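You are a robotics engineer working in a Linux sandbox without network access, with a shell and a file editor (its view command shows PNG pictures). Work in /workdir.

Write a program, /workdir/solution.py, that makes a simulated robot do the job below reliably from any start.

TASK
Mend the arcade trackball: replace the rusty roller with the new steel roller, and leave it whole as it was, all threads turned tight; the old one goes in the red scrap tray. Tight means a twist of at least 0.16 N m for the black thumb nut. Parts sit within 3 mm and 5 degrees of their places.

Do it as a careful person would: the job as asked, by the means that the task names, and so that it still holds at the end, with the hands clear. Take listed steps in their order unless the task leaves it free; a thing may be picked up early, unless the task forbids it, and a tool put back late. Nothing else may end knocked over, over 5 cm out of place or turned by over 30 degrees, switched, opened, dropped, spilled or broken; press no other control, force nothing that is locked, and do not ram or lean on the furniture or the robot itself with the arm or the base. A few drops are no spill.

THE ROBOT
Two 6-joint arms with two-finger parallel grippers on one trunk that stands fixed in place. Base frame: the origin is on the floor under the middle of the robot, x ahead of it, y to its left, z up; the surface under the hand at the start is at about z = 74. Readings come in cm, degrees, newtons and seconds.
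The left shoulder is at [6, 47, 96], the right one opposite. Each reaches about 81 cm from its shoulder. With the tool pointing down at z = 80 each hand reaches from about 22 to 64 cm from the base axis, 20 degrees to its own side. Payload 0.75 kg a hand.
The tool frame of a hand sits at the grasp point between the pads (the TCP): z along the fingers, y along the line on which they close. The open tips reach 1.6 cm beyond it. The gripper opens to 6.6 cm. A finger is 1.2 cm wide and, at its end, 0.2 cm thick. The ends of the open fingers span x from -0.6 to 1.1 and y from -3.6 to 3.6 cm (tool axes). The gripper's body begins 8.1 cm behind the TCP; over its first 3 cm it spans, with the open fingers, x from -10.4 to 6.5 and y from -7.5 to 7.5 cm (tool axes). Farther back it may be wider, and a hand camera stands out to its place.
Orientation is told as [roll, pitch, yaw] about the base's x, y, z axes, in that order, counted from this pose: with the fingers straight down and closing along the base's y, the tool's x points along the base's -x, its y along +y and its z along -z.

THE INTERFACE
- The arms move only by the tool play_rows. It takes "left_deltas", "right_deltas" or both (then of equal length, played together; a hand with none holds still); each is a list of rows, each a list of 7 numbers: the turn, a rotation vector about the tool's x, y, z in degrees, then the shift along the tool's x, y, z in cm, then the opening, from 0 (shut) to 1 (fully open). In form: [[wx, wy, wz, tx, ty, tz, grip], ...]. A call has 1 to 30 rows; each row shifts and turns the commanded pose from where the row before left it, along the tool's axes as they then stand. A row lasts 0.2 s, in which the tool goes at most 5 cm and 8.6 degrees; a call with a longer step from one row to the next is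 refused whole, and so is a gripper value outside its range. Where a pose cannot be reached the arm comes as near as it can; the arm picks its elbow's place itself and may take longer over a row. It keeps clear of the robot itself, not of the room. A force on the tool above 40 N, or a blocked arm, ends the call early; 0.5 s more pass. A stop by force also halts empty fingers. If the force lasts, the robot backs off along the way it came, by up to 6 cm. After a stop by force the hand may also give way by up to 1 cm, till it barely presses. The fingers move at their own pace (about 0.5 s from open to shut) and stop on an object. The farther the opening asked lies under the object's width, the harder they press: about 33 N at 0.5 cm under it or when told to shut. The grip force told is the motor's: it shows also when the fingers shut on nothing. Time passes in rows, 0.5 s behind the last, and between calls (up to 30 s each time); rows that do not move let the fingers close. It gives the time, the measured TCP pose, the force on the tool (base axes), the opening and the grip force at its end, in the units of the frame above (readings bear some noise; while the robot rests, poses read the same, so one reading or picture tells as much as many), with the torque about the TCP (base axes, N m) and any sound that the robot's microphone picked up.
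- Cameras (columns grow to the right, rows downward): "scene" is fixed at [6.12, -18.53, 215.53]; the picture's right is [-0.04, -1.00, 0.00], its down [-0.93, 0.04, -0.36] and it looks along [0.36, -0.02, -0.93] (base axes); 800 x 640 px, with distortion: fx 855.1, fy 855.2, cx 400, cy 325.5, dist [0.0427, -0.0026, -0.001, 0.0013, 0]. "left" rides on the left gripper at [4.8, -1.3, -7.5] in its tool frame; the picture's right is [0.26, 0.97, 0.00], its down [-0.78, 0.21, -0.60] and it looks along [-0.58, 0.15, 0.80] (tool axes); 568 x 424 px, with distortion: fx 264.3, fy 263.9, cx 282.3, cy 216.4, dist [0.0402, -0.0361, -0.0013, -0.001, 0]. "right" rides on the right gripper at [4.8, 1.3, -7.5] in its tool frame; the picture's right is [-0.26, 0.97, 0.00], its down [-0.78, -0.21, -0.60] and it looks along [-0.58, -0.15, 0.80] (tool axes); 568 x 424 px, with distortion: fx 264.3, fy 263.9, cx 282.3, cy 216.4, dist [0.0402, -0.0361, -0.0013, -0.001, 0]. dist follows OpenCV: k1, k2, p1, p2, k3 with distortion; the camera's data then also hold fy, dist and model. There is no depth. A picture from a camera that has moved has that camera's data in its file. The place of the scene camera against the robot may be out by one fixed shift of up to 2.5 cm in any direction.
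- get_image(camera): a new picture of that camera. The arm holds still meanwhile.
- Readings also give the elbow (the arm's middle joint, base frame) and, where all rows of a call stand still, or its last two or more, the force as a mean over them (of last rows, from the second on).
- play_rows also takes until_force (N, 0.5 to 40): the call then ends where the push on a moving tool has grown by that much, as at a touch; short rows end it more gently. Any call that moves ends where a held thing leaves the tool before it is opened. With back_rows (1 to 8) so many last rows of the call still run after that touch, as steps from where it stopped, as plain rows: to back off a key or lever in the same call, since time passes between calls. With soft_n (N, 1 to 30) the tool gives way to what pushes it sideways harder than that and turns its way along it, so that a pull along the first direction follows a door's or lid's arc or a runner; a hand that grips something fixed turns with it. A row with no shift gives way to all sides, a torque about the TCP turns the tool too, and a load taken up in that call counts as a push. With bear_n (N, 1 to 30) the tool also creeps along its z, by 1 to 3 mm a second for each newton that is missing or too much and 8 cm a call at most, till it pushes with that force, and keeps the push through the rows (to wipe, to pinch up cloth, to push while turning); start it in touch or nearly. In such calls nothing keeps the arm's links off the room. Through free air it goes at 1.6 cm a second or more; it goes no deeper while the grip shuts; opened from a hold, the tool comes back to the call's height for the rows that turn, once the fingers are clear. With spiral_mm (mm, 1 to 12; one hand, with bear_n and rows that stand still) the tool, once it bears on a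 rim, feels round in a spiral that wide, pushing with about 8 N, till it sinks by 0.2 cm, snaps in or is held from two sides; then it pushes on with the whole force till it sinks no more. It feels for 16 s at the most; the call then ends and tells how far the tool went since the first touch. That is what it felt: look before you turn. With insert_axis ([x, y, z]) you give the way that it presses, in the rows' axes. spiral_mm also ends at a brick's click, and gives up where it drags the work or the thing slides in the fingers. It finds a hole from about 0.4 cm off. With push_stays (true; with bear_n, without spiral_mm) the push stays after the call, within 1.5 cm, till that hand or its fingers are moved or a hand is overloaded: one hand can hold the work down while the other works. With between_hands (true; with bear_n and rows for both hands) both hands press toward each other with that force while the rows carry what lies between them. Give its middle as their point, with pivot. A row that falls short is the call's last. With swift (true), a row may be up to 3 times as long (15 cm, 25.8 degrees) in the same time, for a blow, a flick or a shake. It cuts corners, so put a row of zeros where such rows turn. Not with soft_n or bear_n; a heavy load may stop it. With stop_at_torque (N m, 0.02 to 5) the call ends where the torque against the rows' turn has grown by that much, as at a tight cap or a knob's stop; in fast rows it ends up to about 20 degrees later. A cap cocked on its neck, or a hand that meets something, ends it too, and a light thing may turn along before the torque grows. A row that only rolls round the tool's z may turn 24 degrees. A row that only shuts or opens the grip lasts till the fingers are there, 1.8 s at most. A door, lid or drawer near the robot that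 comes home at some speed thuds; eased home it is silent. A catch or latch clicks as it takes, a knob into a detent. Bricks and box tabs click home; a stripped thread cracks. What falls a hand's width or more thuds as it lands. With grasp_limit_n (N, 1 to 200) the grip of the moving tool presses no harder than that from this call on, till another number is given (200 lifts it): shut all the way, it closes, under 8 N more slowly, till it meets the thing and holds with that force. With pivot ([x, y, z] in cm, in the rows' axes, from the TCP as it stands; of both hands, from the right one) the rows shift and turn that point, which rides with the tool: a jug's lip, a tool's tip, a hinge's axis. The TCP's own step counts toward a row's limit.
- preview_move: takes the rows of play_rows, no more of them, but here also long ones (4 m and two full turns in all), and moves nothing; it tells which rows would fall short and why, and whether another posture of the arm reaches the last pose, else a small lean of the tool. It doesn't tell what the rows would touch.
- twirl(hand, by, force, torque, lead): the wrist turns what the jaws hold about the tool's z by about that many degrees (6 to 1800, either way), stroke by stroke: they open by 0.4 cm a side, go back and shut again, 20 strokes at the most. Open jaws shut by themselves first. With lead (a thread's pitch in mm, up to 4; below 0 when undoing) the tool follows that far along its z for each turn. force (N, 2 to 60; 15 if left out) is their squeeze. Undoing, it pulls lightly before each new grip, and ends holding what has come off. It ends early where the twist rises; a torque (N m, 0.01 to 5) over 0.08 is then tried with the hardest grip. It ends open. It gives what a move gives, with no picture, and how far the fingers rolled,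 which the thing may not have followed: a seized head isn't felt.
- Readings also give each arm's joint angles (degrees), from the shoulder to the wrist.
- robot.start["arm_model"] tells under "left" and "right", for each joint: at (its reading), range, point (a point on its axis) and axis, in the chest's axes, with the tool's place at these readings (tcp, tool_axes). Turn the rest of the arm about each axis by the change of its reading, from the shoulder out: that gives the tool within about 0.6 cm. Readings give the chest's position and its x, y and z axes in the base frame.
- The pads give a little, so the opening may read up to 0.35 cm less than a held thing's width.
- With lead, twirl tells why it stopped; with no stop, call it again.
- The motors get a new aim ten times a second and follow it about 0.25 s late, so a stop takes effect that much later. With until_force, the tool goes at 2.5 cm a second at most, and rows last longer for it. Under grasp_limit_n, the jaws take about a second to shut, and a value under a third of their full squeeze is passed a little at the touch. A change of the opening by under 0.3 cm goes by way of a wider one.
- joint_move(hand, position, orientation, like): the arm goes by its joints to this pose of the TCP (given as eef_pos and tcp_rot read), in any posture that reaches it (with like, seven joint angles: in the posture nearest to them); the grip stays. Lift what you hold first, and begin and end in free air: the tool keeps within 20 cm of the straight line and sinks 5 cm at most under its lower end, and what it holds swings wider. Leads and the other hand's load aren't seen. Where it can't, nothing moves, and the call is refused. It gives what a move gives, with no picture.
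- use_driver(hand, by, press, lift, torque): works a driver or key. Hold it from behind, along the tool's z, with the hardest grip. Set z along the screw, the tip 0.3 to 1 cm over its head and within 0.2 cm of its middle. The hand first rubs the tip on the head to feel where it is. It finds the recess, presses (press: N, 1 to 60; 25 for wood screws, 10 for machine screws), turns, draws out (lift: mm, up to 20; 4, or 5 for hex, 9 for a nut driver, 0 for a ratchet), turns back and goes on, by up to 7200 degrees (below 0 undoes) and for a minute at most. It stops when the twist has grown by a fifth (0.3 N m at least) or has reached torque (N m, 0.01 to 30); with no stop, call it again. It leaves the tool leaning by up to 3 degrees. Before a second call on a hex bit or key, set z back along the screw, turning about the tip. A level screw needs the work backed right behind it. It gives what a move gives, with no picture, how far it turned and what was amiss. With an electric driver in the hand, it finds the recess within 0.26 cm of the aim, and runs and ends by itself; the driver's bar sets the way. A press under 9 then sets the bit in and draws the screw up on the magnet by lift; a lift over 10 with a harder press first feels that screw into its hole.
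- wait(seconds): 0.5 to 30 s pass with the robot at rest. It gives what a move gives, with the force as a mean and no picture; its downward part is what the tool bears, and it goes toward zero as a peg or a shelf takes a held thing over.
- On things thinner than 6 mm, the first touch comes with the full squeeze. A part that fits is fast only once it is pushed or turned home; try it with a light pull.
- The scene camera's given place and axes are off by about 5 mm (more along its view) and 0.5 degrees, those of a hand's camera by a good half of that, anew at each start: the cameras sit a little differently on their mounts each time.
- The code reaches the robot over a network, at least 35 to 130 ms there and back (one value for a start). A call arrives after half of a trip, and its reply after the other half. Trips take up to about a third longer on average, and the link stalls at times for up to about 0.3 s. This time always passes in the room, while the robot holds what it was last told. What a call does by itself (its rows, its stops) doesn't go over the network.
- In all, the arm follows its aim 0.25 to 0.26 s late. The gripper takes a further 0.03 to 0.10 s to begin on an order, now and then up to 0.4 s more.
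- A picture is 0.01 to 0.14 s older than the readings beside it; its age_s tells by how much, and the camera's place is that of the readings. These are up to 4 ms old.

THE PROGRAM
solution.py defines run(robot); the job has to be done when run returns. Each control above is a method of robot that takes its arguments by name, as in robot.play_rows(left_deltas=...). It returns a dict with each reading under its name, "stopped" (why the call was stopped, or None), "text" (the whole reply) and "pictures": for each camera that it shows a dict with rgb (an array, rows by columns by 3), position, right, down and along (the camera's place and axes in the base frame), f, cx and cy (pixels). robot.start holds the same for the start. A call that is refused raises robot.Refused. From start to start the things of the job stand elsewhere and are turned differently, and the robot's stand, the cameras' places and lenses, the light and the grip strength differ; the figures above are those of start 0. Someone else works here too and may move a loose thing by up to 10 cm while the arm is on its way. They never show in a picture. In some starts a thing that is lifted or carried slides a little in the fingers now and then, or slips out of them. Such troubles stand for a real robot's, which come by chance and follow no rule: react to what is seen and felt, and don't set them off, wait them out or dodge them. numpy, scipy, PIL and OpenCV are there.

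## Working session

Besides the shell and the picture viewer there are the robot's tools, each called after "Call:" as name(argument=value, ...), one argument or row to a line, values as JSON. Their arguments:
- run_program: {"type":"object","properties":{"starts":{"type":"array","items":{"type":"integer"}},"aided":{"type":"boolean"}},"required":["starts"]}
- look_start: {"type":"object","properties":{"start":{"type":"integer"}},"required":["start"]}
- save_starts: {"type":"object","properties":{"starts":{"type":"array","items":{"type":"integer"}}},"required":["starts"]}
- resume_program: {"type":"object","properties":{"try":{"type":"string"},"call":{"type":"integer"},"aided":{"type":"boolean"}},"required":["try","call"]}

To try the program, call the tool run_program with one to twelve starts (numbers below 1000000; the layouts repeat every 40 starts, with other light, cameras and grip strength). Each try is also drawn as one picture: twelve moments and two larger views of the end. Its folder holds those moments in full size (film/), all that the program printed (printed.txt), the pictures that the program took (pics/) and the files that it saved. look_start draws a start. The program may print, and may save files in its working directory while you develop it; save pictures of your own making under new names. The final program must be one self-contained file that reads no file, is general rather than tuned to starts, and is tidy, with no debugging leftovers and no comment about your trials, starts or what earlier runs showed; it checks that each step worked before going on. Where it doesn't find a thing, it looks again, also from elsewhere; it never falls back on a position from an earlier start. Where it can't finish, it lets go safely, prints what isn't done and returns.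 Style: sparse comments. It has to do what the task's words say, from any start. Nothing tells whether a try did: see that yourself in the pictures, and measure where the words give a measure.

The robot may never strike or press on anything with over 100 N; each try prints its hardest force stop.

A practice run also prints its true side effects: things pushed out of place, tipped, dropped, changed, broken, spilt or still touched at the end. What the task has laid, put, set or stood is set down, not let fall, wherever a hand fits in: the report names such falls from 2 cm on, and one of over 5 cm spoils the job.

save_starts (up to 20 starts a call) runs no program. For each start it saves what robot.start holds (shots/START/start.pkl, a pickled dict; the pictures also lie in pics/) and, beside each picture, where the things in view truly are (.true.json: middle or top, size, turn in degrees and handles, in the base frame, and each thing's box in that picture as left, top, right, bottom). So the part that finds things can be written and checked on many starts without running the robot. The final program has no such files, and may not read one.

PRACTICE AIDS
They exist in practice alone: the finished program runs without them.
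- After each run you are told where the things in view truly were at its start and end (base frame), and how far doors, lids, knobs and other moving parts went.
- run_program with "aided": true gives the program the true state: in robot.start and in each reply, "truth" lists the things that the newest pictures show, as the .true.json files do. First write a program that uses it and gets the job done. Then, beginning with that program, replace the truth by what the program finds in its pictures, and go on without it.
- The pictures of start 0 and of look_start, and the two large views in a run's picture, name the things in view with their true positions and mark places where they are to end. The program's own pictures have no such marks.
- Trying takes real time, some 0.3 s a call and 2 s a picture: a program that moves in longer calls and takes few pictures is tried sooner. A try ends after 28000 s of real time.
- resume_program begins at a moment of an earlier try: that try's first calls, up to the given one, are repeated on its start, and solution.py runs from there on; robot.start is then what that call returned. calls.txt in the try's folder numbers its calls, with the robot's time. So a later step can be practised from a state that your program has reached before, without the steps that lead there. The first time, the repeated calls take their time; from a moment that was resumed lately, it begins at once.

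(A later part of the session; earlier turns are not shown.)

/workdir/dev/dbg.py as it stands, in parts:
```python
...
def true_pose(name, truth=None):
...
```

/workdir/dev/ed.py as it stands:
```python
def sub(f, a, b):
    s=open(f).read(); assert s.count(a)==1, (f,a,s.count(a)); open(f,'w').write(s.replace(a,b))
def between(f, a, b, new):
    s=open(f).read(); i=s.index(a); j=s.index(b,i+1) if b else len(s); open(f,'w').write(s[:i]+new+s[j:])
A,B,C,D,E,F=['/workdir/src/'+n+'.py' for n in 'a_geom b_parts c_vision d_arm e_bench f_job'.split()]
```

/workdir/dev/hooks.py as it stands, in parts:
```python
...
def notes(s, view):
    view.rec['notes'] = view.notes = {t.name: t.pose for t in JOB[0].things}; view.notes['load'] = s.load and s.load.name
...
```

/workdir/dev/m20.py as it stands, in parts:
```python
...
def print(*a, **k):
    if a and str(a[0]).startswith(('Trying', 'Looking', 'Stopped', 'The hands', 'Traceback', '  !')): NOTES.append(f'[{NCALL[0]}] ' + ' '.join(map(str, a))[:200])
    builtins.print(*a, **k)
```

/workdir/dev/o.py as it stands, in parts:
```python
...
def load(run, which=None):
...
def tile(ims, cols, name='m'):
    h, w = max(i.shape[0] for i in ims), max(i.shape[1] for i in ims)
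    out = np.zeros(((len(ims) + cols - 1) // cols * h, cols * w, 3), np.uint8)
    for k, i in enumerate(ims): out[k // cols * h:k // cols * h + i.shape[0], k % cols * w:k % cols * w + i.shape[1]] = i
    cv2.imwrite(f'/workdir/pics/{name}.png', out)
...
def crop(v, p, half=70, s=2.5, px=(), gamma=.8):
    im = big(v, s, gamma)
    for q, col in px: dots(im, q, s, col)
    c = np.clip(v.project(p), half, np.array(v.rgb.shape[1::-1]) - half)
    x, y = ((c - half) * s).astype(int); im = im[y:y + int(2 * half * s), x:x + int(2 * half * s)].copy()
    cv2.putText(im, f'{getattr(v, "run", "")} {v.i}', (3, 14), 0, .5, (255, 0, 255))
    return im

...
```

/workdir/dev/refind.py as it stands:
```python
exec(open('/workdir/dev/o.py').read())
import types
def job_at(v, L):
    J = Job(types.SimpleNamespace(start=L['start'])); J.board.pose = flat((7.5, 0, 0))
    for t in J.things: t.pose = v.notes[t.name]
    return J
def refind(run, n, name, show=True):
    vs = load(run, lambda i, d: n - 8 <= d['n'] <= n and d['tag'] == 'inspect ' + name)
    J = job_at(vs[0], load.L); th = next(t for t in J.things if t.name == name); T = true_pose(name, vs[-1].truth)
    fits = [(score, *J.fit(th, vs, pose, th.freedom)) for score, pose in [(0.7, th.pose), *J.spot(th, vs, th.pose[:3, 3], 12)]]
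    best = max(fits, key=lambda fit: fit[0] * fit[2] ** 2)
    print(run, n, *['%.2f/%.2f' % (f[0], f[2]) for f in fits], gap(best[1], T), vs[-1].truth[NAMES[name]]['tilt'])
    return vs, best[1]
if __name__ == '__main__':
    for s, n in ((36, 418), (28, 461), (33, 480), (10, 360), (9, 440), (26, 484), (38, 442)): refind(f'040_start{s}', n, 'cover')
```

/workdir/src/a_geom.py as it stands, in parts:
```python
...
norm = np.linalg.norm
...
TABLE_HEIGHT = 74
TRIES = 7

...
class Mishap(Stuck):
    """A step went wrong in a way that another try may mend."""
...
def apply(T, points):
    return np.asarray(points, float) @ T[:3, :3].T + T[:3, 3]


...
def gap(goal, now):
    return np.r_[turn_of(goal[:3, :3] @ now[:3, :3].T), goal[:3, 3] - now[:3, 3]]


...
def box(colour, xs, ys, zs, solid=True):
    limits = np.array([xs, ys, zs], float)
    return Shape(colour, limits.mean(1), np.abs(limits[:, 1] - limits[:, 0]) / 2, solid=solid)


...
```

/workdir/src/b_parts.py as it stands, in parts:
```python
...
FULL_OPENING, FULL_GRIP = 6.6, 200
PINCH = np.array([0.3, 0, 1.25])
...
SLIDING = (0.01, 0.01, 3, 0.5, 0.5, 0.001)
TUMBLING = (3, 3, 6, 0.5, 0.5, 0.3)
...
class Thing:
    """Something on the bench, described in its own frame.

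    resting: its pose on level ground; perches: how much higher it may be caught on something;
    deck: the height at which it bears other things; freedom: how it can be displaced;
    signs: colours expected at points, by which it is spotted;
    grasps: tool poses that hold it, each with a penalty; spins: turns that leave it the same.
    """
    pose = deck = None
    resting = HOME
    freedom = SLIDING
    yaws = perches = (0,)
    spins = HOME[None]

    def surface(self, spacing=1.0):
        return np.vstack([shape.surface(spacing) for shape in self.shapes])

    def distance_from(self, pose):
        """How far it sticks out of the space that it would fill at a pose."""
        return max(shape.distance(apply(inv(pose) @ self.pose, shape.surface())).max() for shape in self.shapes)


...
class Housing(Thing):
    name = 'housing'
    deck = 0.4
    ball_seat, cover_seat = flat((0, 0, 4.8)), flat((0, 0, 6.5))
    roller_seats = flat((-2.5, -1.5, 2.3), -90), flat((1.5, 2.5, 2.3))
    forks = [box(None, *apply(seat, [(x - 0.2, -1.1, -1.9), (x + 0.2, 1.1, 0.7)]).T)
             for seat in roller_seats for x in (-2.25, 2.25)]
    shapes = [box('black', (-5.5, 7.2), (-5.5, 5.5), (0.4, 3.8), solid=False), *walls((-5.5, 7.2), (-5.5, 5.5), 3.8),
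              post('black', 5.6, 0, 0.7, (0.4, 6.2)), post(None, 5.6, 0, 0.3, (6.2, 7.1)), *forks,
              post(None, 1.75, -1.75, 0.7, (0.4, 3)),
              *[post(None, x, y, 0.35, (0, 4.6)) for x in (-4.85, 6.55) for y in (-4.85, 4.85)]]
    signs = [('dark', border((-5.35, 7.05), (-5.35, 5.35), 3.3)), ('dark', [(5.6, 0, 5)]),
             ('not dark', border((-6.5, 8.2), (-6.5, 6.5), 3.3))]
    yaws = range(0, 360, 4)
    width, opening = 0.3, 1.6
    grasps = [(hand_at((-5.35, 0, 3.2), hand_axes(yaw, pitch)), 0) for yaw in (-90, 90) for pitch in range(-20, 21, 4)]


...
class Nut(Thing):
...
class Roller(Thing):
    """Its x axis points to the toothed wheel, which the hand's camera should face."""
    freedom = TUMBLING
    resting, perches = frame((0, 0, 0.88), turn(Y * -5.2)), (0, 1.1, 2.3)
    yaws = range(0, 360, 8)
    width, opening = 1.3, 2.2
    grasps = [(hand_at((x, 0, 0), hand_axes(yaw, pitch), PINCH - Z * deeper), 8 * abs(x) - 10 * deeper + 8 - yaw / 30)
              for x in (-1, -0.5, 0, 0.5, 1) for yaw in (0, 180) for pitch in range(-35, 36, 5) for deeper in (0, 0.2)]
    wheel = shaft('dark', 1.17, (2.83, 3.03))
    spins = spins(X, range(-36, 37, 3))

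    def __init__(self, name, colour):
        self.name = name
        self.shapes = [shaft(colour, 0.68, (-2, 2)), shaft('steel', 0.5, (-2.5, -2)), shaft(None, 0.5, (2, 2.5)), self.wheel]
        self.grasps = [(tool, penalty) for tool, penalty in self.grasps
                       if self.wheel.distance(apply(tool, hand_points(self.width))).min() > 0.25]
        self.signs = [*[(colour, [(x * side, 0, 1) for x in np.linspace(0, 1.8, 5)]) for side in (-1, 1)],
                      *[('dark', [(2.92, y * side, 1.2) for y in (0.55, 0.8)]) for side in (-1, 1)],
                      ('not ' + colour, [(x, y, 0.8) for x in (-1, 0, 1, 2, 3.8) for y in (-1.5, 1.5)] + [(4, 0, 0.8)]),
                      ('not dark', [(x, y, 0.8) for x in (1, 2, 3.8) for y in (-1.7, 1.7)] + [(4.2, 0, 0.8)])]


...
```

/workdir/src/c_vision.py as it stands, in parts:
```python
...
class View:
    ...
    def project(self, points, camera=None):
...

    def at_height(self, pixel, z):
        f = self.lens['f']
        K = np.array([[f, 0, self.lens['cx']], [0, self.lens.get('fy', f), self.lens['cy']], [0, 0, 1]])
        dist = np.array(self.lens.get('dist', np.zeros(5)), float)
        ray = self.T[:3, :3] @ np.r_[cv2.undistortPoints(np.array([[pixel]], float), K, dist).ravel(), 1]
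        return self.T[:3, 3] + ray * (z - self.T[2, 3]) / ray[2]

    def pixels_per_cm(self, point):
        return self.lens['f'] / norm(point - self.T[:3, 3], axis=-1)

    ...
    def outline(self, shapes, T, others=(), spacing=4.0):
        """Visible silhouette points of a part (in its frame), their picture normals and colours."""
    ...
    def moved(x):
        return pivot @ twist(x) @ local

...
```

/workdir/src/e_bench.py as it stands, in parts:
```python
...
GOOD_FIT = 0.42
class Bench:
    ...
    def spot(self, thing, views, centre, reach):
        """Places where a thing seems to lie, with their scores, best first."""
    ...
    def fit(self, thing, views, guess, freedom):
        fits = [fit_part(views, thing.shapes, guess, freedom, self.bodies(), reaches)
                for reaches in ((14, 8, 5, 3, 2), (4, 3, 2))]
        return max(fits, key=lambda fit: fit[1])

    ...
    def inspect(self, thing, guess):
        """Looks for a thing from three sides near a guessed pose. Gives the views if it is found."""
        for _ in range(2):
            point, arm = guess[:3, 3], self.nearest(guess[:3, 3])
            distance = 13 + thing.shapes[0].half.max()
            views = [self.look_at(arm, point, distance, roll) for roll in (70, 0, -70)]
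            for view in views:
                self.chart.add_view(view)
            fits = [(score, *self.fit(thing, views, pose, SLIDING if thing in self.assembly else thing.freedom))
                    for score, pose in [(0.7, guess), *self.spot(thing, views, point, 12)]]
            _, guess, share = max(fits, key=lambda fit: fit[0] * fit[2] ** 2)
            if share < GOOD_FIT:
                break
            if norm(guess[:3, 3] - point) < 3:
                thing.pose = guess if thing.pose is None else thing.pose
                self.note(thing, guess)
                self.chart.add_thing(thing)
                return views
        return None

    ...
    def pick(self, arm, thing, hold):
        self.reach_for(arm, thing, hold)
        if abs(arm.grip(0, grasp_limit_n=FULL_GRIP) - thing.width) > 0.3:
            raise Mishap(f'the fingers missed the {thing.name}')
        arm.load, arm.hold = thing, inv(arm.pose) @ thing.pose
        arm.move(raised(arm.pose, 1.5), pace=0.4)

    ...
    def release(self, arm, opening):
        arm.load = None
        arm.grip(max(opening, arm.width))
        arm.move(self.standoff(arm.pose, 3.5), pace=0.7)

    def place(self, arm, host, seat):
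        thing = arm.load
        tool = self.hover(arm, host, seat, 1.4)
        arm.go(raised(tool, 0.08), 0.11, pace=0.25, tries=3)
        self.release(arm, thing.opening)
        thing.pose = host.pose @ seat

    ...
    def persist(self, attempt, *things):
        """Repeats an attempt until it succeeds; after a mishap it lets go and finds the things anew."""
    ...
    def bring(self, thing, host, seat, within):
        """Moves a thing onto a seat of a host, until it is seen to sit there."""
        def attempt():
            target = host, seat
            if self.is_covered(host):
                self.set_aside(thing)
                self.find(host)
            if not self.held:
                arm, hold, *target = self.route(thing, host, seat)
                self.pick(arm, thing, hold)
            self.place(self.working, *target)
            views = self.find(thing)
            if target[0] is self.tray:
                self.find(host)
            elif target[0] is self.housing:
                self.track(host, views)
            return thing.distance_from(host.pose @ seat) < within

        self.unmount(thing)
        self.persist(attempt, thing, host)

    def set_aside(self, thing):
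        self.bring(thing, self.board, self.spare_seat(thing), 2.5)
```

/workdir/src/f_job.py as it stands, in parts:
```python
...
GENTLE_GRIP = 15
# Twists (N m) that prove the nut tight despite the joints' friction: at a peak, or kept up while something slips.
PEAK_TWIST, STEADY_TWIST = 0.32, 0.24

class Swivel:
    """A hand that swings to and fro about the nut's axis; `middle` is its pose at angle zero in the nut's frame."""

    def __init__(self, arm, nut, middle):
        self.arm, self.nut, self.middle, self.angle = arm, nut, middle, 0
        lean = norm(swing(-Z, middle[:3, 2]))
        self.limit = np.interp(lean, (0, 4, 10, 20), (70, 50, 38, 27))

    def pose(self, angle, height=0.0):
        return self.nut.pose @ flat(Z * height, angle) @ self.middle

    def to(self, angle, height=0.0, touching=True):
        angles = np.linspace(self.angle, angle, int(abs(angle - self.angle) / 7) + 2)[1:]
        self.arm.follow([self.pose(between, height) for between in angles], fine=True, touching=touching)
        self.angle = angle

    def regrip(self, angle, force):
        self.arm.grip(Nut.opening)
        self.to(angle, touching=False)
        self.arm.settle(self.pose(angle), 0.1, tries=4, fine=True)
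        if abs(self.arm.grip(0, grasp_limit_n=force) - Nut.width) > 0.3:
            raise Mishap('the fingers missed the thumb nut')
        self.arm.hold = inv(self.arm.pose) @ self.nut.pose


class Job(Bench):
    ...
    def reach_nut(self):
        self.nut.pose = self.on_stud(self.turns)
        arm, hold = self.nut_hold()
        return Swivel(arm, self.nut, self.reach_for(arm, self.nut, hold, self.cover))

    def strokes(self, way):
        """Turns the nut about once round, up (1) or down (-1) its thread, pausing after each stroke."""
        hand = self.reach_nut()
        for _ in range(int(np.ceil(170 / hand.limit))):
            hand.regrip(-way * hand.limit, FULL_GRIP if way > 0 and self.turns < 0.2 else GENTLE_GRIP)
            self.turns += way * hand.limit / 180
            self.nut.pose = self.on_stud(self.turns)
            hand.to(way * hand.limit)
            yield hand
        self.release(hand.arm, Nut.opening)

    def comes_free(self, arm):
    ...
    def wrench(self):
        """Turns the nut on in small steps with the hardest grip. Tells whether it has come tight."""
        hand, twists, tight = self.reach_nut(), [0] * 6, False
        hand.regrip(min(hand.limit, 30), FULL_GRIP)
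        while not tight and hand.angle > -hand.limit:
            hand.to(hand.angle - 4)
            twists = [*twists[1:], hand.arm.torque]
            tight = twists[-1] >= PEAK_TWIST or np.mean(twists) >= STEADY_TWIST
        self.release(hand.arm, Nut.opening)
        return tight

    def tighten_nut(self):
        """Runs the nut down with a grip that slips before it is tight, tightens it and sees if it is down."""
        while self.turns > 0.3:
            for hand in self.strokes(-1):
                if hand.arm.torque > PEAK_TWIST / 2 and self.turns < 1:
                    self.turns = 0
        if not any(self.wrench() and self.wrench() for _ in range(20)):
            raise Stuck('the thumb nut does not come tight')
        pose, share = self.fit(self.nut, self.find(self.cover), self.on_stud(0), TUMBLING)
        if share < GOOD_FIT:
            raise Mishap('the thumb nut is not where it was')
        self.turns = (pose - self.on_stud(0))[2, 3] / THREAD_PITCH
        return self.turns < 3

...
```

View /workdir/pics/m.png

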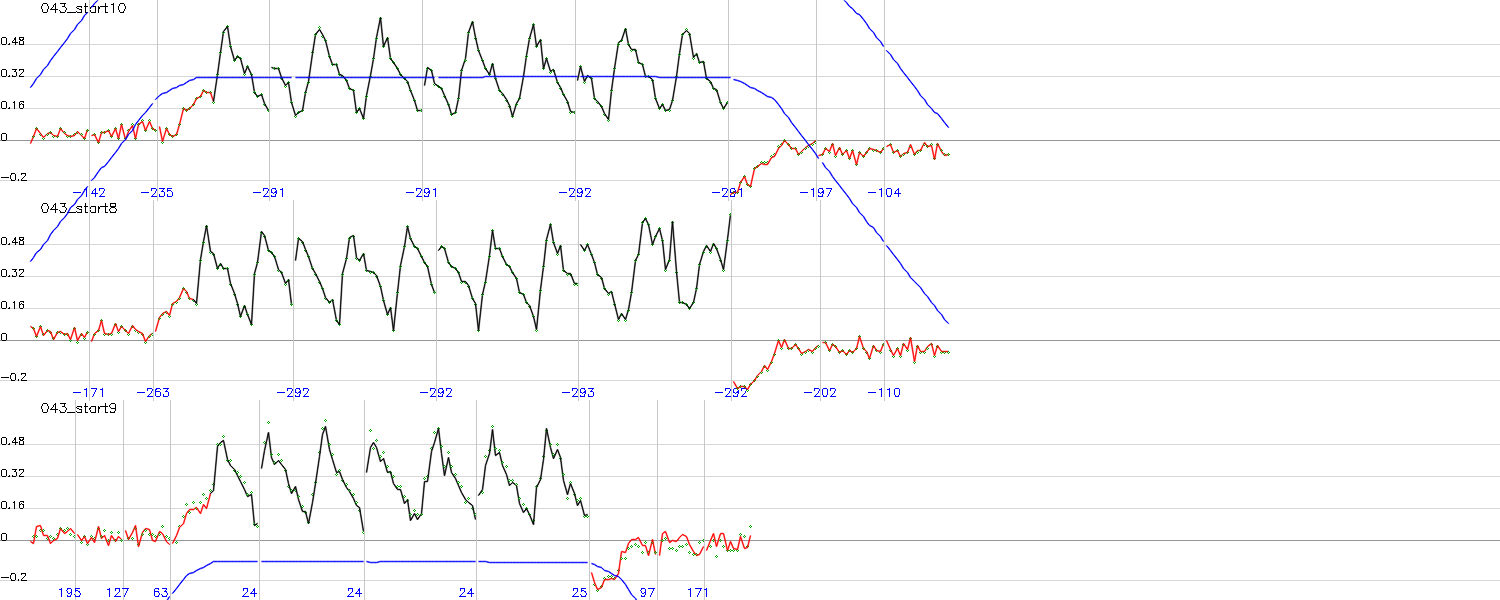

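```bash
cd /workdir
for r in 043_start8 032_start8 043_start10 041_start10 043_start9 041_start9; do echo == $r; grep -E 'twist|pull' runs/$r/printed.txt | sed -E 's/twist.*turns/turns/; s/Fz [-0-9.]+//; s/cover.*//; s/gap.*nut/nut/' | tr '\n' ';' | sed 's/  */ /g'; echo; done
python3 - <<'E'
import pickle,glob,numpy as np
for r in sorted(glob.glob('runs/043_*')):
    rec=pickle.load(open(r+'/log.pkl','rb'))['extra']
    ang=np.unwrap([d['nut']-d['housing'] for d in rec],period=360)
    print(r, rec[0]['nut'], rec[0]['housing'], ang[0], ang.min(), [d['c'][2] for d in rec[::12]])
    a=ang-ang.min()
    for way in (-1,1):
        print([(int(x), round(float(d['tz']),2)) for x,d in zip(a,rec) if 1.5<x<42 and d['way']==way])
E
```

```text
== 043_start8
115 turns 1.17 nut[-0.05 0. 0.09] y-41 t0 ;144 turns 2.33 nut[ 0.05 -0.02 0.19] y25 t0 ;184 turns 3.50 nut[ 0.05 -0.02 0.29] y83 t0 ;219 turns 4.67 nut[ 0.05 -0.02 0.49] y139 t0 ;256 turns 5.83 nut[-0.05 -0.02 0.59] y-154 t1 ;264 pull True nut[0.05 0.08 0.99] y-153 t1 ;391 turns 5.83 nut[-9.57 29.52 4.29] y65 t0 ;406 pull False nut[-9.57 29.52 4.29] y63 t0 ;434 turns 4.33 nut[-9.57 29.52 4.19] y7 t0 ;468 turns 3.17 nut[-9.56 29.42 4.09] y-58 t0 ;502 turns 2.00 nut[-9.56 29.42 3.99] y-109 t0 ;536 turns 0.83 nut[-9.56 29.42 3.89] y-174 t0 ;
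== 032_start8
119 turns 1.17 nut[-0.05 0. 0.09] y-36 t0 ;157 turns 2.33 nut[-0.05 -0.1 0.19] y32 t0 ;193 turns 3.50 nut[0.05 0. 0.29] y105 t0 ;226 turns 4.67 nut[-0.05 0. 0.49] y175 t0 ;260 turns 5.83 nut[-0.05 -0.02 0.59] y-111 t1 ;270 pull True nut[-0.05 -0.02 1.19] y-110 t2 ;766 turns 5.83 nut[0.05 0.08 0.49] y135 t0 ;780 pull False nut[-0.05 0. 0.49] y135 t0 ;812 turns 4.33 nut[-0.05 -0.08 0.39] y77 t0 ;845 turns 3.17 nut[ 0.05 -0.08 0.29] y14 t0 ;881 turns 2.00 nut[-0.05 0.02 0.19] y-45 t0 ;911 turns 0.83 nut[-0.05 0.02 0.09] y-98 t0 ;945 turns 0.00 nut[-0.05 0.02 -0.01] y10 t0 ;965 turns 0.00 nut[-0.05 0.02 -0.01] y8 t0 ;985 turns 0.00 nut[-0.05 0.02 -0.01] y6 t0 ;
== 043_start10
121 turns 1.17 nut[-0.05 0. 0.09] y-35 t0 ;156 turns 2.33 nut[0.05 0. 0.19] y22 t0 ;186 turns 3.50 nut[ 0.05 -0.1 0.29] y83 t0 ;220 turns 4.67 nut[0.05 0. 0.49] y138 t0 ;254 turns 5.83 nut[0.05 0. 0.49] y-158 t1 ;263 pull True nut[-0.15 -0.3 0.99] y-158 t2 ;417 turns 5.83 nut[ 0.15 -15.2 4.29] y82 t0 ;431 pull False nut[ 0.15 -15.2 4.29] y84 t0 ;464 turns 4.33 nut[ 0.15 -15.2 4.19] y30 t0 ;495 turns 3.17 nut[ 0.15 -15.2 4.09] y-31 t0 ;524 turns 2.00 nut[ 0.15 -15.2 3.99] y-87 t0 ;561 turns 0.83 nut[ 0.15 -15.2 3.89] y-143 t0 ;
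== 041_start10
121 turns 1.17 nut[-0.05 0. 0.09] y-32 t0 ;151 turns 2.33 nut[-0.05 0. 0.19] y23 t0 ;187 turns 3.50 nut[-0.05 0. 0.29] y91 t0 ;225 turns 4.67 nut[0.05 0.1 0.49] y150 t0 ;265 turns 5.83 nut[0.05 0. 0.59] y-156 t1 ;273 pull True nut[0.15 0. 1.29] y-155 t1 ;1019 turns 5.83 nut[-0.05 0.02 0.49] y116 t0 ;1034 pull False nut[-0.05 0.02 0.49] y120 t0 ;1065 turns 4.33 nut[-0.05 0.02 0.39] y66 t0 ;1094 turns 3.17 nut[-0.05 0.02 0.29] y6 t0 ;1127 turns 2.00 nut[-0.05 0.02 0.19] y-47 t0 ;1159 turns 0.83 nut[-0.05 0.02 0.09] y-107 t0 ;1192 turns 0.00 nut[-0.05 0.02 -0.01] y2 t0 ;1218 turns 0.00 nut[-0.05 0.02 -0.01] y-2 t0 ;1237 turns 0.00 nut[-0.05 0.02 -0.01] y-4 t0 ;
== 043_start9
131 turns 1.05 nut[ 0.05 -0.1 0.09] y-81 t0 ;178 turns 2.09 nut[0.05 0. 0.19] y-77 t0 ;220 turns 3.14 nut[ 0.05 -0.08 0.29] y-75 t0 ;265 turns 4.19 nut[0.05 0.02 0.39] y-76 t0 ;312 turns 5.23 nut[ 0.05 -0.08 0.49] y-72 t0 ;357 turns 5.76 nut[ 0.05 -0.08 0.59] y117 t1 ;369 pull True nut[-0.05 0.02 1.19] y112 t0 ;486 turns 5.76 nut[-9.15 29.8 4.29] y49 t0 ;502 pull False nut[-9.25 29.6 4.29] y49 t0 ;546 turns 4.45 nut[-9.15 29.3 4.29] y32 t0 ;599 turns 3.37 nut[-9.15 29.1 4.19] y6 t0 ;654 turns 2.29 nut[-9.05 28.9 3.99] y-26 t0 ;705 turns 1.20 nut[-9.05 28.7 3.99] y-57 t0 ;730 turns 0.83 nut[-8.95 28.5 3.89] y168 t0 ;
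== 041_start9
132 turns 1.05 nut[ 0.05 -0.1 0.09] y-83 t0 ;182 turns 2.13 nut[ 0.05 -0.1 0.19] y-66 t0 ;226 turns 3.18 nut[0.05 0. 0.29] y-51 t0 ;266 turns 4.22 nut[0.05 0.1 0.39] y-38 t0 ;312 turns 5.27 nut[0.05 0. 0.49] y-37 t0 ;342 turns 5.79 nut[0.05 0.02 0.49] y145 t0 ;352 pull True nut[ 0.15 -0.09 1.39] y145 t1 ;1198 turns 5.79 nut[0.05 0. 0.59] y-126 t1 ;1205 pull False nut[0.05 0. 0.59] y-129 t0 ;1251 turns 4.45 nut[ 0.05 -0.02 0.49] y-135 t1 ;1298 turns 3.41 nut[-0.05 -0.04 0.39] y-153 t1 ;1350 turns 2.36 nut[ 0.06 -0.15 0.19] y-164 t0 ;1401 turns 1.28 nut[0.06 0.04 0.09] y165 t0 ;1447 turns 0.19 nut[-0.02 0.08 0.09] y135 t0 ;1491 turns 0.19 nut[ 0.08 0.09 -0.01] y78 t0 ;1515 turns 0.19 nut[ 0.09 -0.01 -0.01] y77 t0 ;
runs/043_start10 -148.0 -90.0 -58.0 -292.0 [82.1, 82.0, 82.0, 82.0, 82.0, 82.0, 82.0, 82.0, 82.0, 82.0, 82.0, 82.0, 82.0, 82.0, 82.0, 82.0, 82.0, 82.0, 82.0, 82.0, 82.0, 82.0, 82.1]
[(38, 0.03), (33, 0.02), (28, 0.03), (23, 0.08), (19, 0.16), (17, 0.15), (15, 0.16), (13, 0.18), (11, 0.21), (9, 0.22), (8, 0.25), (6, 0.24), (4, 0.24), (2, 0.19)]
[(2, -0.27), (4, -0.26), (6, -0.26), (8, -0.21), (11, -0.18), (13, -0.22), (15, -0.23), (17, -0.14), (19, -0.13), (22, -0.12), (23, -0.12), (26, -0.12), (28, -0.09), (33, -0.08), (38, -0.04)]
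runs/043_start8 -179.0 -92.0 -87.0 -293.0 [82.0, 82.0, 82.0, 82.0, 82.0, 82.0, 82.0, 82.0, 82.0, 82.0, 82.0, 82.0, 82.0, 82.0, 82.0, 82.0, 82.0, 82.0, 82.0, 82.0, 82.0, 82.0, 82.1]
[(40, -0.01), (35, 0.02), (30, 0.03), (26, 0.04), (21, 0.11), (19, 0.13), (18, 0.14), (16, 0.12), (14, 0.18), (12, 0.19), (10, 0.21), (9, 0.26), (7, 0.24), (5, 0.21), (3, 0.2)]
[(3, -0.21), (5, -0.24), (6, -0.23), (8, -0.23), (10, -0.25), (12, -0.22), (14, -0.2), (16, -0.18), (18, -0.16), (20, -0.13), (22, -0.15), (24, -0.11), (26, -0.07), (31, -0.0), (36, -0.04), (41, 0.0)]
runs/043_start9 162.0 -96.0 258.0 24.0 [82.1, 82.0, 82.0, 82.0, 82.0, 82.0, 82.0, 82.0, 82.0, 82.0, 82.0, 82.0, 82.0, 82.0, 82.0, 82.0, 82.0, 82.0]
[(39, -0.02), (35, -0.02), (30, 0.02), (25, 0.06), (20, 0.08), (15, 0.13), (13, 0.15), (12, 0.15), (10, 0.16), (8, 0.13), (6, 0.18), (4, 0.16), (2, 0.23)]
[(2, -0.16), (3, -0.21), (5, -0.25), (7, -0.24), (10, -0.2), (11, -0.2), (13, -0.19), (15, -0.2), (17, -0.17), (20, -0.06), (25, -0.06), (31, -0.02), (36, 0.0), (41, 0.0)]
```

```bash
cd /workdir
python3 - <<'E'
exec(open('/workdir/dev/ed.py').read())
between(F, "# Twists (N m)", "\n\nclass Swivel", """# Twists in N m. The joints' friction adds to the reading, so more than the asked 0.16 is wanted:
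# the peak twist once, or the firm twist over some degrees if something slips.
SEAT_TWIST, FIRM_TWIST, PEAK_TWIST = 0.16, 0.25, 0.42
""")
between(F, "        hand, twists, tight =", "        self.release(hand.arm, Nut.opening)\n        return tight", """        hand, firm, tight = self.reach_nut(), 0, False
        hand.regrip(min(hand.limit, 30), FULL_GRIP)
        while not tight and hand.angle > -hand.limit:
            hand.to(hand.angle - (1 if hand.arm.torque > SEAT_TWIST else 2.5))
            firm += hand.arm.torque > FIRM_TWIST
            tight = hand.arm.torque > PEAK_TWIST or firm > 8
""")
sub(F, "PEAK_TWIST / 2", "SEAT_TWIST")
E
python3 - <<'E'
exec(open('/workdir/dev/o.py').read())
for r in sorted(glob.glob('runs/04[23]_*')):
    rec=pickle.load(open(r+'/log.pkl','rb'))['extra']; print(r, np.median([d['g'] for d in rec]))
vs=load('041_start2', lambda i,d: 580<=d['n']<=660 and 'rusty' in d['tag'])
print([(v.n,v.tag) for v in vs])
ims=[crop(v, v.notes['rusty roller'][:3,3] if v.n>590 else np.array([-1.4,-1,1.6]), 95, 1.9) for v in vs[:8]]
vs=load('041_start72', lambda i,d: 708<=d['n']<=720)
print([(v.n,v.tag) for v in vs]); print(vs[-1].truth['rusty roller'])
ims+=[crop(v, np.array([-2,-2,2.3]), 95, 1.9) for v in vs[:4]]
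tile(ims,4)
E
```

```text
runs/042_start10 33.0
runs/042_start22 33.0
runs/042_start26 33.0
runs/042_start8 33.0
runs/042_start9 33.0
runs/043_start10 33.0
runs/043_start8 33.0
runs/043_start9 33.1
[(582, 'inspect rusty roller'), (585, 'inspect rusty roller'), (588, 'inspect rusty roller'), (603, 'reach rusty roller'), (608, 'reach rusty roller'), (616, 'inspect rusty roller'), (619, 'inspect rusty roller'), (622, 'inspect rusty roller'), (637, 'reach rusty roller'), (642, 'reach rusty roller'), (650, 'inspect rusty roller'), (653, 'inspect rusty roller'), (656, 'inspect rusty roller')]
[(712, 'inspect rusty roller'), (715, 'inspect rusty roller'), (718, 'inspect rusty roller')]
{'name': 'rusty roller', 'centre': [43.9, -6.0, 77.1], 'size': [5.6, 2.3, 2.3], 'yaw': -92.0, 'tilt': 7, 'foot_top_z': [75.8, 78.4]}
```

View /workdir/pics/m.png

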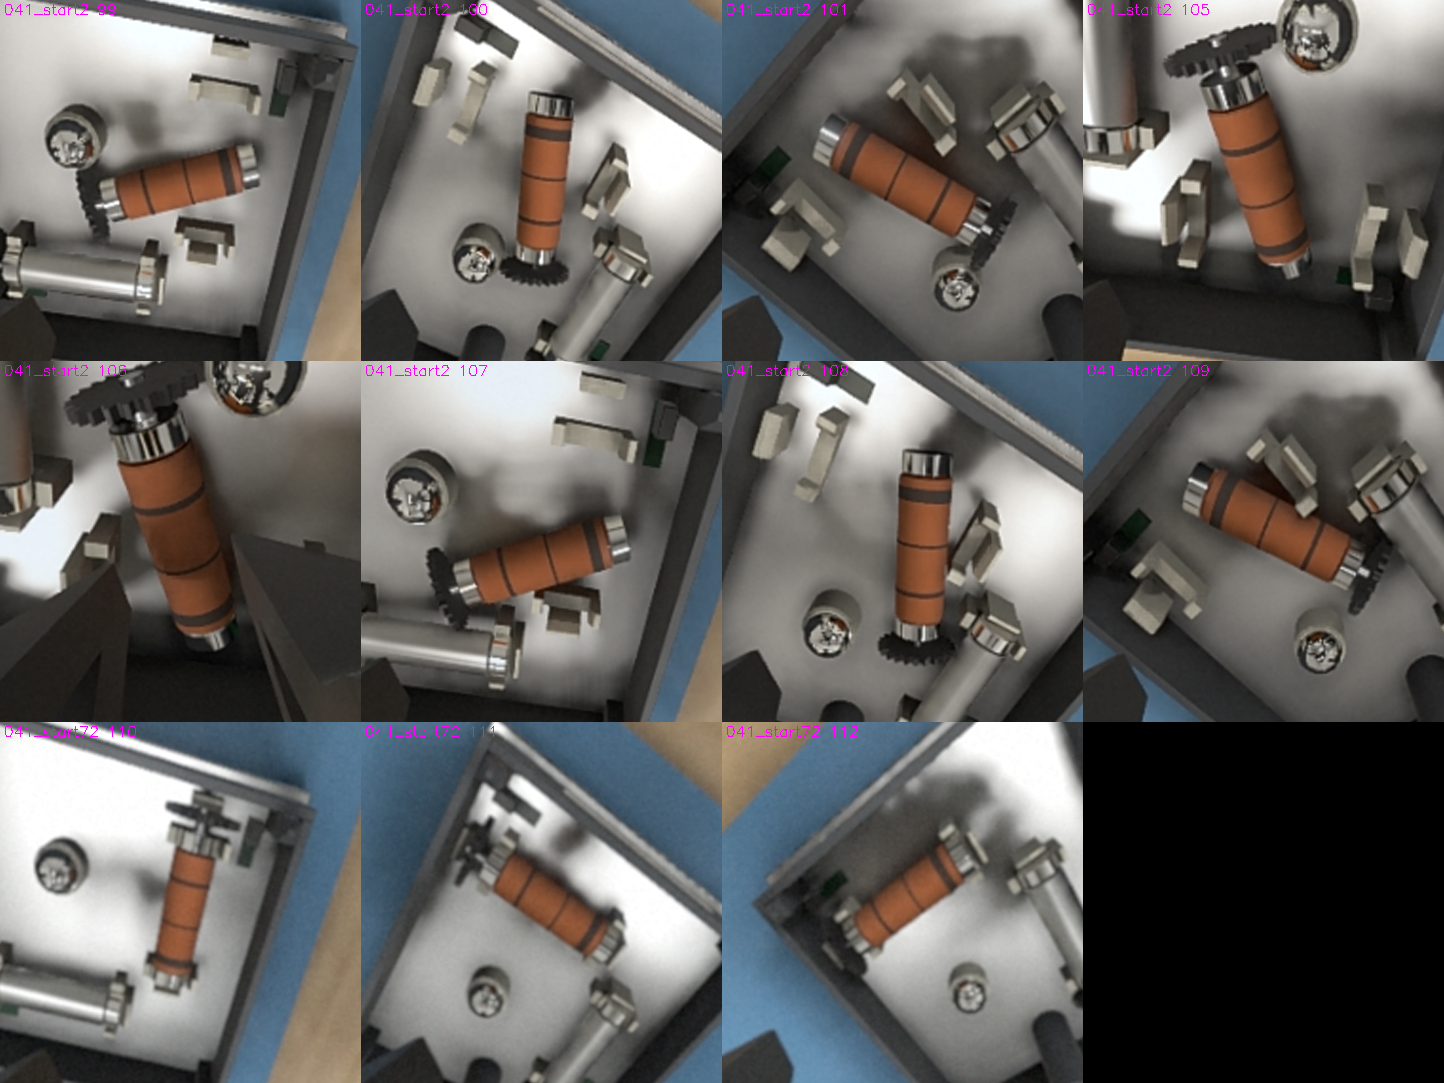

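```bash
cd /workdir && cp -r src src_v3 && python3 - <<'E'
exec(open('/workdir/dev/ed.py').read())
sub(A, "TRIES = 7", "TRIES = 12")
sub(E, "key=lambda fit: fit[0] * fit[2] ** 2)", "key=lambda fit: fit[0] * max(fit[2] - GOOD_FIT, 0))")
sub(B, "for x in (-1, -0.5, 0, 0.5, 1) for yaw in (0, 180) for pitch in range(-35, 36, 5) for deeper in (0, 0.2)]",
       "for x in np.arange(-1.5, 1.1, 0.5) for yaw in (0, 180) for pitch in range(-35, 36, 5) for deeper in (0, 0.2)]")
sub(B, """    forks = [box(None, *apply(seat, [(x - 0.2, -1.1, -1.9), (x + 0.2, 1.1, 0.7)]).T)
             for seat in roller_seats for x in (-2.25, 2.25)]
""", """    forks = [box(None, *apply(seat, [(x - 0.2, -y, -1.9), (x + 0.2, y, z)]).T) for seat in roller_seats
             for x, y, z in ((-2.8, 0.45, 0.4), (-2.25, 1.1, 0.7), (2.25, 1.1, 0.7), (3.5, 0.45, 0.4))]
""")
sub(B, '''    def distance_from(self, pose):''', '''    def shun(self, hold):
        """Puts a penalty on the grasps that pinch where this hold does."""
        self.grasps = [(tool, penalty + 20 * (norm(apply(hold @ tool, PINCH) - PINCH) < 0.3)) for tool, penalty in self.grasps]

    def distance_from(self, pose):''')
sub(E, """> 0.3:
            raise Mishap(f'the fingers missed""", """> 0.3:
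            thing.shun(hold)
            raise Mishap(f'the fingers missed""")
sub('/workdir/dev/refind.py', "fit[0] * fit[2] ** 2", "fit[0] * max(fit[2] - GOOD_FIT, 0)")
E
grep -h 'slipped' runs/03[28]*/printed.txt runs/04*/printed.txt | grep '^\[' 
OMP_NUM_THREADS=1 python3 - <<'E'
__name__='x'
exec(open('/workdir/dev/refind.py').read())
vs,T=refind('041_start72',718,'rusty roller')
ims=[]
Housing.forks
for f in Housing.forks: f.colour='cream'
vs=load('041_start2', lambda i,d: 580<=d['n']<=590)
for v in vs:
    H=v.notes['housing']
    ims.append(crop(v,np.array([-1,-1,2.]),95,2.5,[(v.project(apply(H,v.outline(Housing.forks,H,spacing=2)[0])),(0,0,255))]))
tile(ims,3)
E
```

```text
[853] Trying again, because the rusty roller slipped out of the fingers.
041_start72 718 0.70/0.36 0.16/0.57 0.11/0.60 0.10/0.42 0.09/0.59 [-1.02  0.6  -0.16 -0.01 -0.7   0.15] 7
```

View /workdir/pics/m.png

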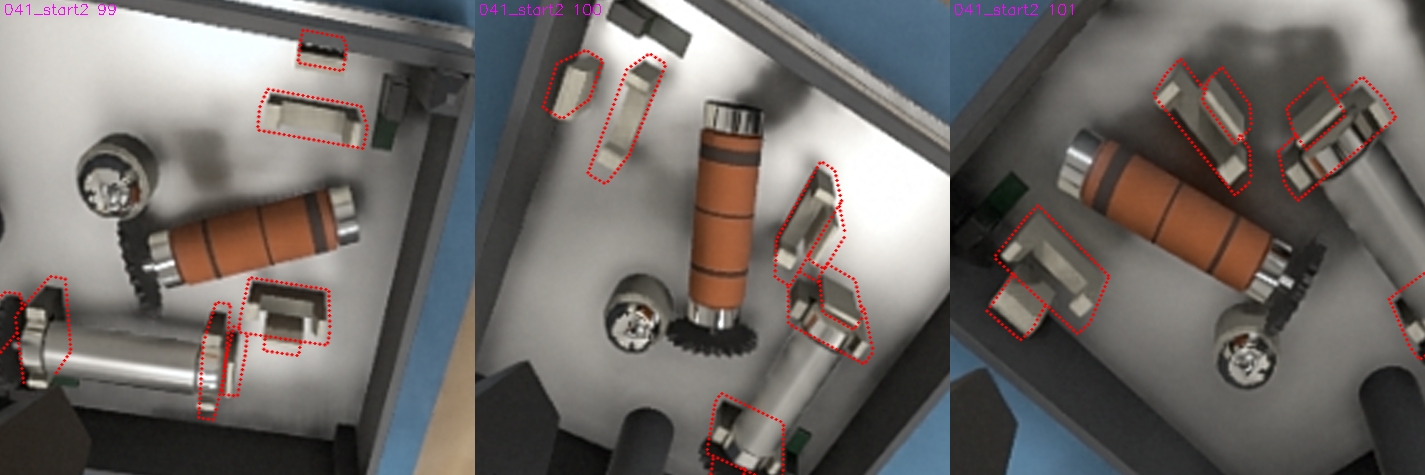

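```bash
cd /workdir && python3 - <<'E'
exec(open('/workdir/dev/ed.py').read())
sub(E, """            fits = [(score, *self.fit(thing, views, pose, SLIDING if thing in self.assembly else thing.freedom))
                    for score, pose in [(0.7, guess), *self.spot(thing, views, point, 12)]]
""", """            leads = [(0.7, guess), *[(0.3, pose) for pose in thing.errand], *self.spot(thing, views, point, 12)]
            freedom = SLIDING if thing in self.assembly else thing.freedom
            fits = [(score, *self.fit(thing, views, pose, freedom)) for score, pose in leads]
""")
sub(E, """                self.pick(arm, thing, hold)
            self.place(self.working, *target)""", """                thing.errand = thing.pose, host.pose @ seat
                self.pick(arm, thing, hold)
            self.place(self.working, *target)""")
sub(E, """        self.persist(attempt, thing, host)
""", """        self.persist(attempt, thing, host)
        thing.errand = ()
""")
sub(B, """spins: turns that leave it the same.
    \"\"\"
    pose = deck = None
""", """spins: turns that leave it the same;
    errand: the poses from and to which it is being moved.
    \"\"\"
    pose = deck = None
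    errand = ()
""")
between(C, "    def at_height", "    def pixels_per_cm", "")
E
OMP_NUM_THREADS=1 python3 - <<'E'
__name__='x'
exec(open('/workdir/dev/refind.py').read())
for run,n in (('041_start72',718),('041_start2',588),('041_start2',622)):
    vs,T=refind(run,n,'rusty roller')
    J=job_at(vs[0],load.L)
    p,s=J.fit(J.old,vs,J.housing.pose@Housing.roller_seats[0],TUMBLING); print(s,gap(p,true_pose('rusty roller',vs[-1].truth)), J.fit(J.old,vs,J.tray.pose@Roller.resting,TUMBLING)[1])
E
cat dev/fake.py | head -60
```

```text
041_start72 718 0.70/0.36 0.16/0.57 0.11/0.60 0.10/0.42 0.09/0.59 [-1.02  0.6  -0.16 -0.01 -0.7   0.15] 7
0.7309644670050761 [ 0.92  0.41 -0.13  0.02  0.01  0.13] 0.0
041_start2 588 0.70/0.18 0.22/0.75 0.16/0.76 0.15/0.37 0.14/0.32 [ 1.97 -5.3   0.49  0.   -0.08 -0.08] 164
0.29 [  -1.1    -2.07 -111.71   -0.99   -0.52    0.48] 0.05263157894736842
041_start2 622 0.70/0.76 0.22/0.77 0.21/0.75 0.13/0.33 0.13/0.37 [ 3.5  -4.9   0.5  -0.05 -0.02 -0.04] 132
0.34649122807017546 [  -0.31   -0.35 -110.24   -0.98   -0.93    0.65] 0.03225806451612903
"""kinematic stand-in: checks planning only. usage: fake.py start..."""
exec(open('/workdir/dev/o.py').read())
import json, types
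BARE = np.load('/workdir/pics/bare_032_start8.npy') | np.load('/workdir/pics/bare_032_start37.npy')
OUT = []; STAT = {}
def drive(self, path, rest=1, touching=False, **o):
    if not np.all(np.abs(np.diff([self.goal, *path], axis=0)) < 30): raise Stuck('no smooth way')
    for q in path:
        m = min((q - self.limits[:, 0]).min(), (self.limits[:, 1] - q).min())
        if m < STAT['limit'][0]: STAT["limit"] = (int(m), int(np.argmin(np.minimum(q - self.limits[:, 0], self.limits[:, 1] - q))), STAT['step'])
        STAT['rows'] += 1
    if path: self.q = self.goal = self.aim = path[-1]
    self.support = 0; self.torque = 0.4 if JOB.turns < .3 and STAT['step'] == 8 else 0
    self.width = self.opening if self.opening > 0 else WIDTH[0]
    self.check_load()
Arm.drive = drive
Arm.look = lambda self: types.SimpleNamespace(outline=lambda *a: ([],))
Bench.track = lambda *a: True
Bench.check_hold = lambda *a: None
def find(self, thing, guesses=None):
    point = thing.pose[:3, 3]; arm = self.nearest(point)
    return [self.look_at(arm, point, 13 + thing.shapes[0].half.max(), roll) for roll in (70, 0, -70)]
Bench.find = find
WIDTH = [0]
_reach = Bench.reach_for
def reach_for(self, arm, thing, *a):
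    WIDTH[0] = thing.width; return _reach(self, arm, thing, *a)
Bench.reach_for = reach_for
_choose = Bench.choose
def choose(self, t, *c):
    o = _choose(self, t, *c)
    if t is not self.nut or len(c) > 1: OUT.append(f"{t.name.split()[t is self.nut]}:{o[0].side[0]}" + '/'.join('%.0f' % x.ravel()[sum(c).argmin()] for x in c))
    return o
Bench.choose = choose
_spot = Bench.free_spot
def free_spot(self, *a, **k):
    o = _spot(self, *a, **k); OUT.append('@%.0f,%.0f' % tuple(o[:2, 3])); return o
Bench.free_spot = free_spot
def comes_free(self, arm):
    if STAT['step'] == 1:
        self.unmount(self.nut); arm.load = self.nut; return True
    return False
Job.comes_free = comes_free
Bench.fit = lambda s, t, v, g, f: (g, 1)
def colour_at(views, colour, points): return np.array([points[:, 0].mean() < 0], float)
def setup(n, seed=0):
    global JOB
    start = pickle.load(open(f'/workdir/shots/{n}/start.pkl', 'rb'))
    truth = {t['name']: t for f in glob.glob(f'/workdir/shots/{n}/pics/*true.json') for t in json.load(open(f))['things'] if 'centre' in t}
    JOB = J = Job(types.SimpleNamespace(start=start))
    b = truth['blue work board']['centre']; rng = np.random.default_rng(seed * 100 + n)
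    for a in J.arms: a.base = frame(-np.array([b[0] - 7.5, b[1], 74.8])); a.errors = rng.normal(size=18) * ERROR_SPREAD * np.r_[[.4] * 3, [.8] * 3, [.3] * 12] * (seed > 0)
    J.housing.pose = HOME; J.mount(J.ball, J.housing, Housing.ball_seat); J.mount(J.cover, J.housing, Housing.cover_seat); J.mount(J.nut, J.cover, Cover.nut_seat)
    J.board.pose = flat((7.5, 0, 0)); J.tray.pose = flat((1.5, 31, 0)); J.ring.pose = flat((9, -18.5, 0)); J.new.pose = true_pose('new roller', truth)
    J.chart = Chart(J.ground); J.chart.mark(BARE.ravel())
    for t in (J.housing, J.tray, J.ring, J.new):
        if t.pose is not None: J.chart.add_thing(t)
    OUT.clear(); STAT.update(limit=(99,), rows=0, step=0)
    return J
if __name__ == '__main__':
```

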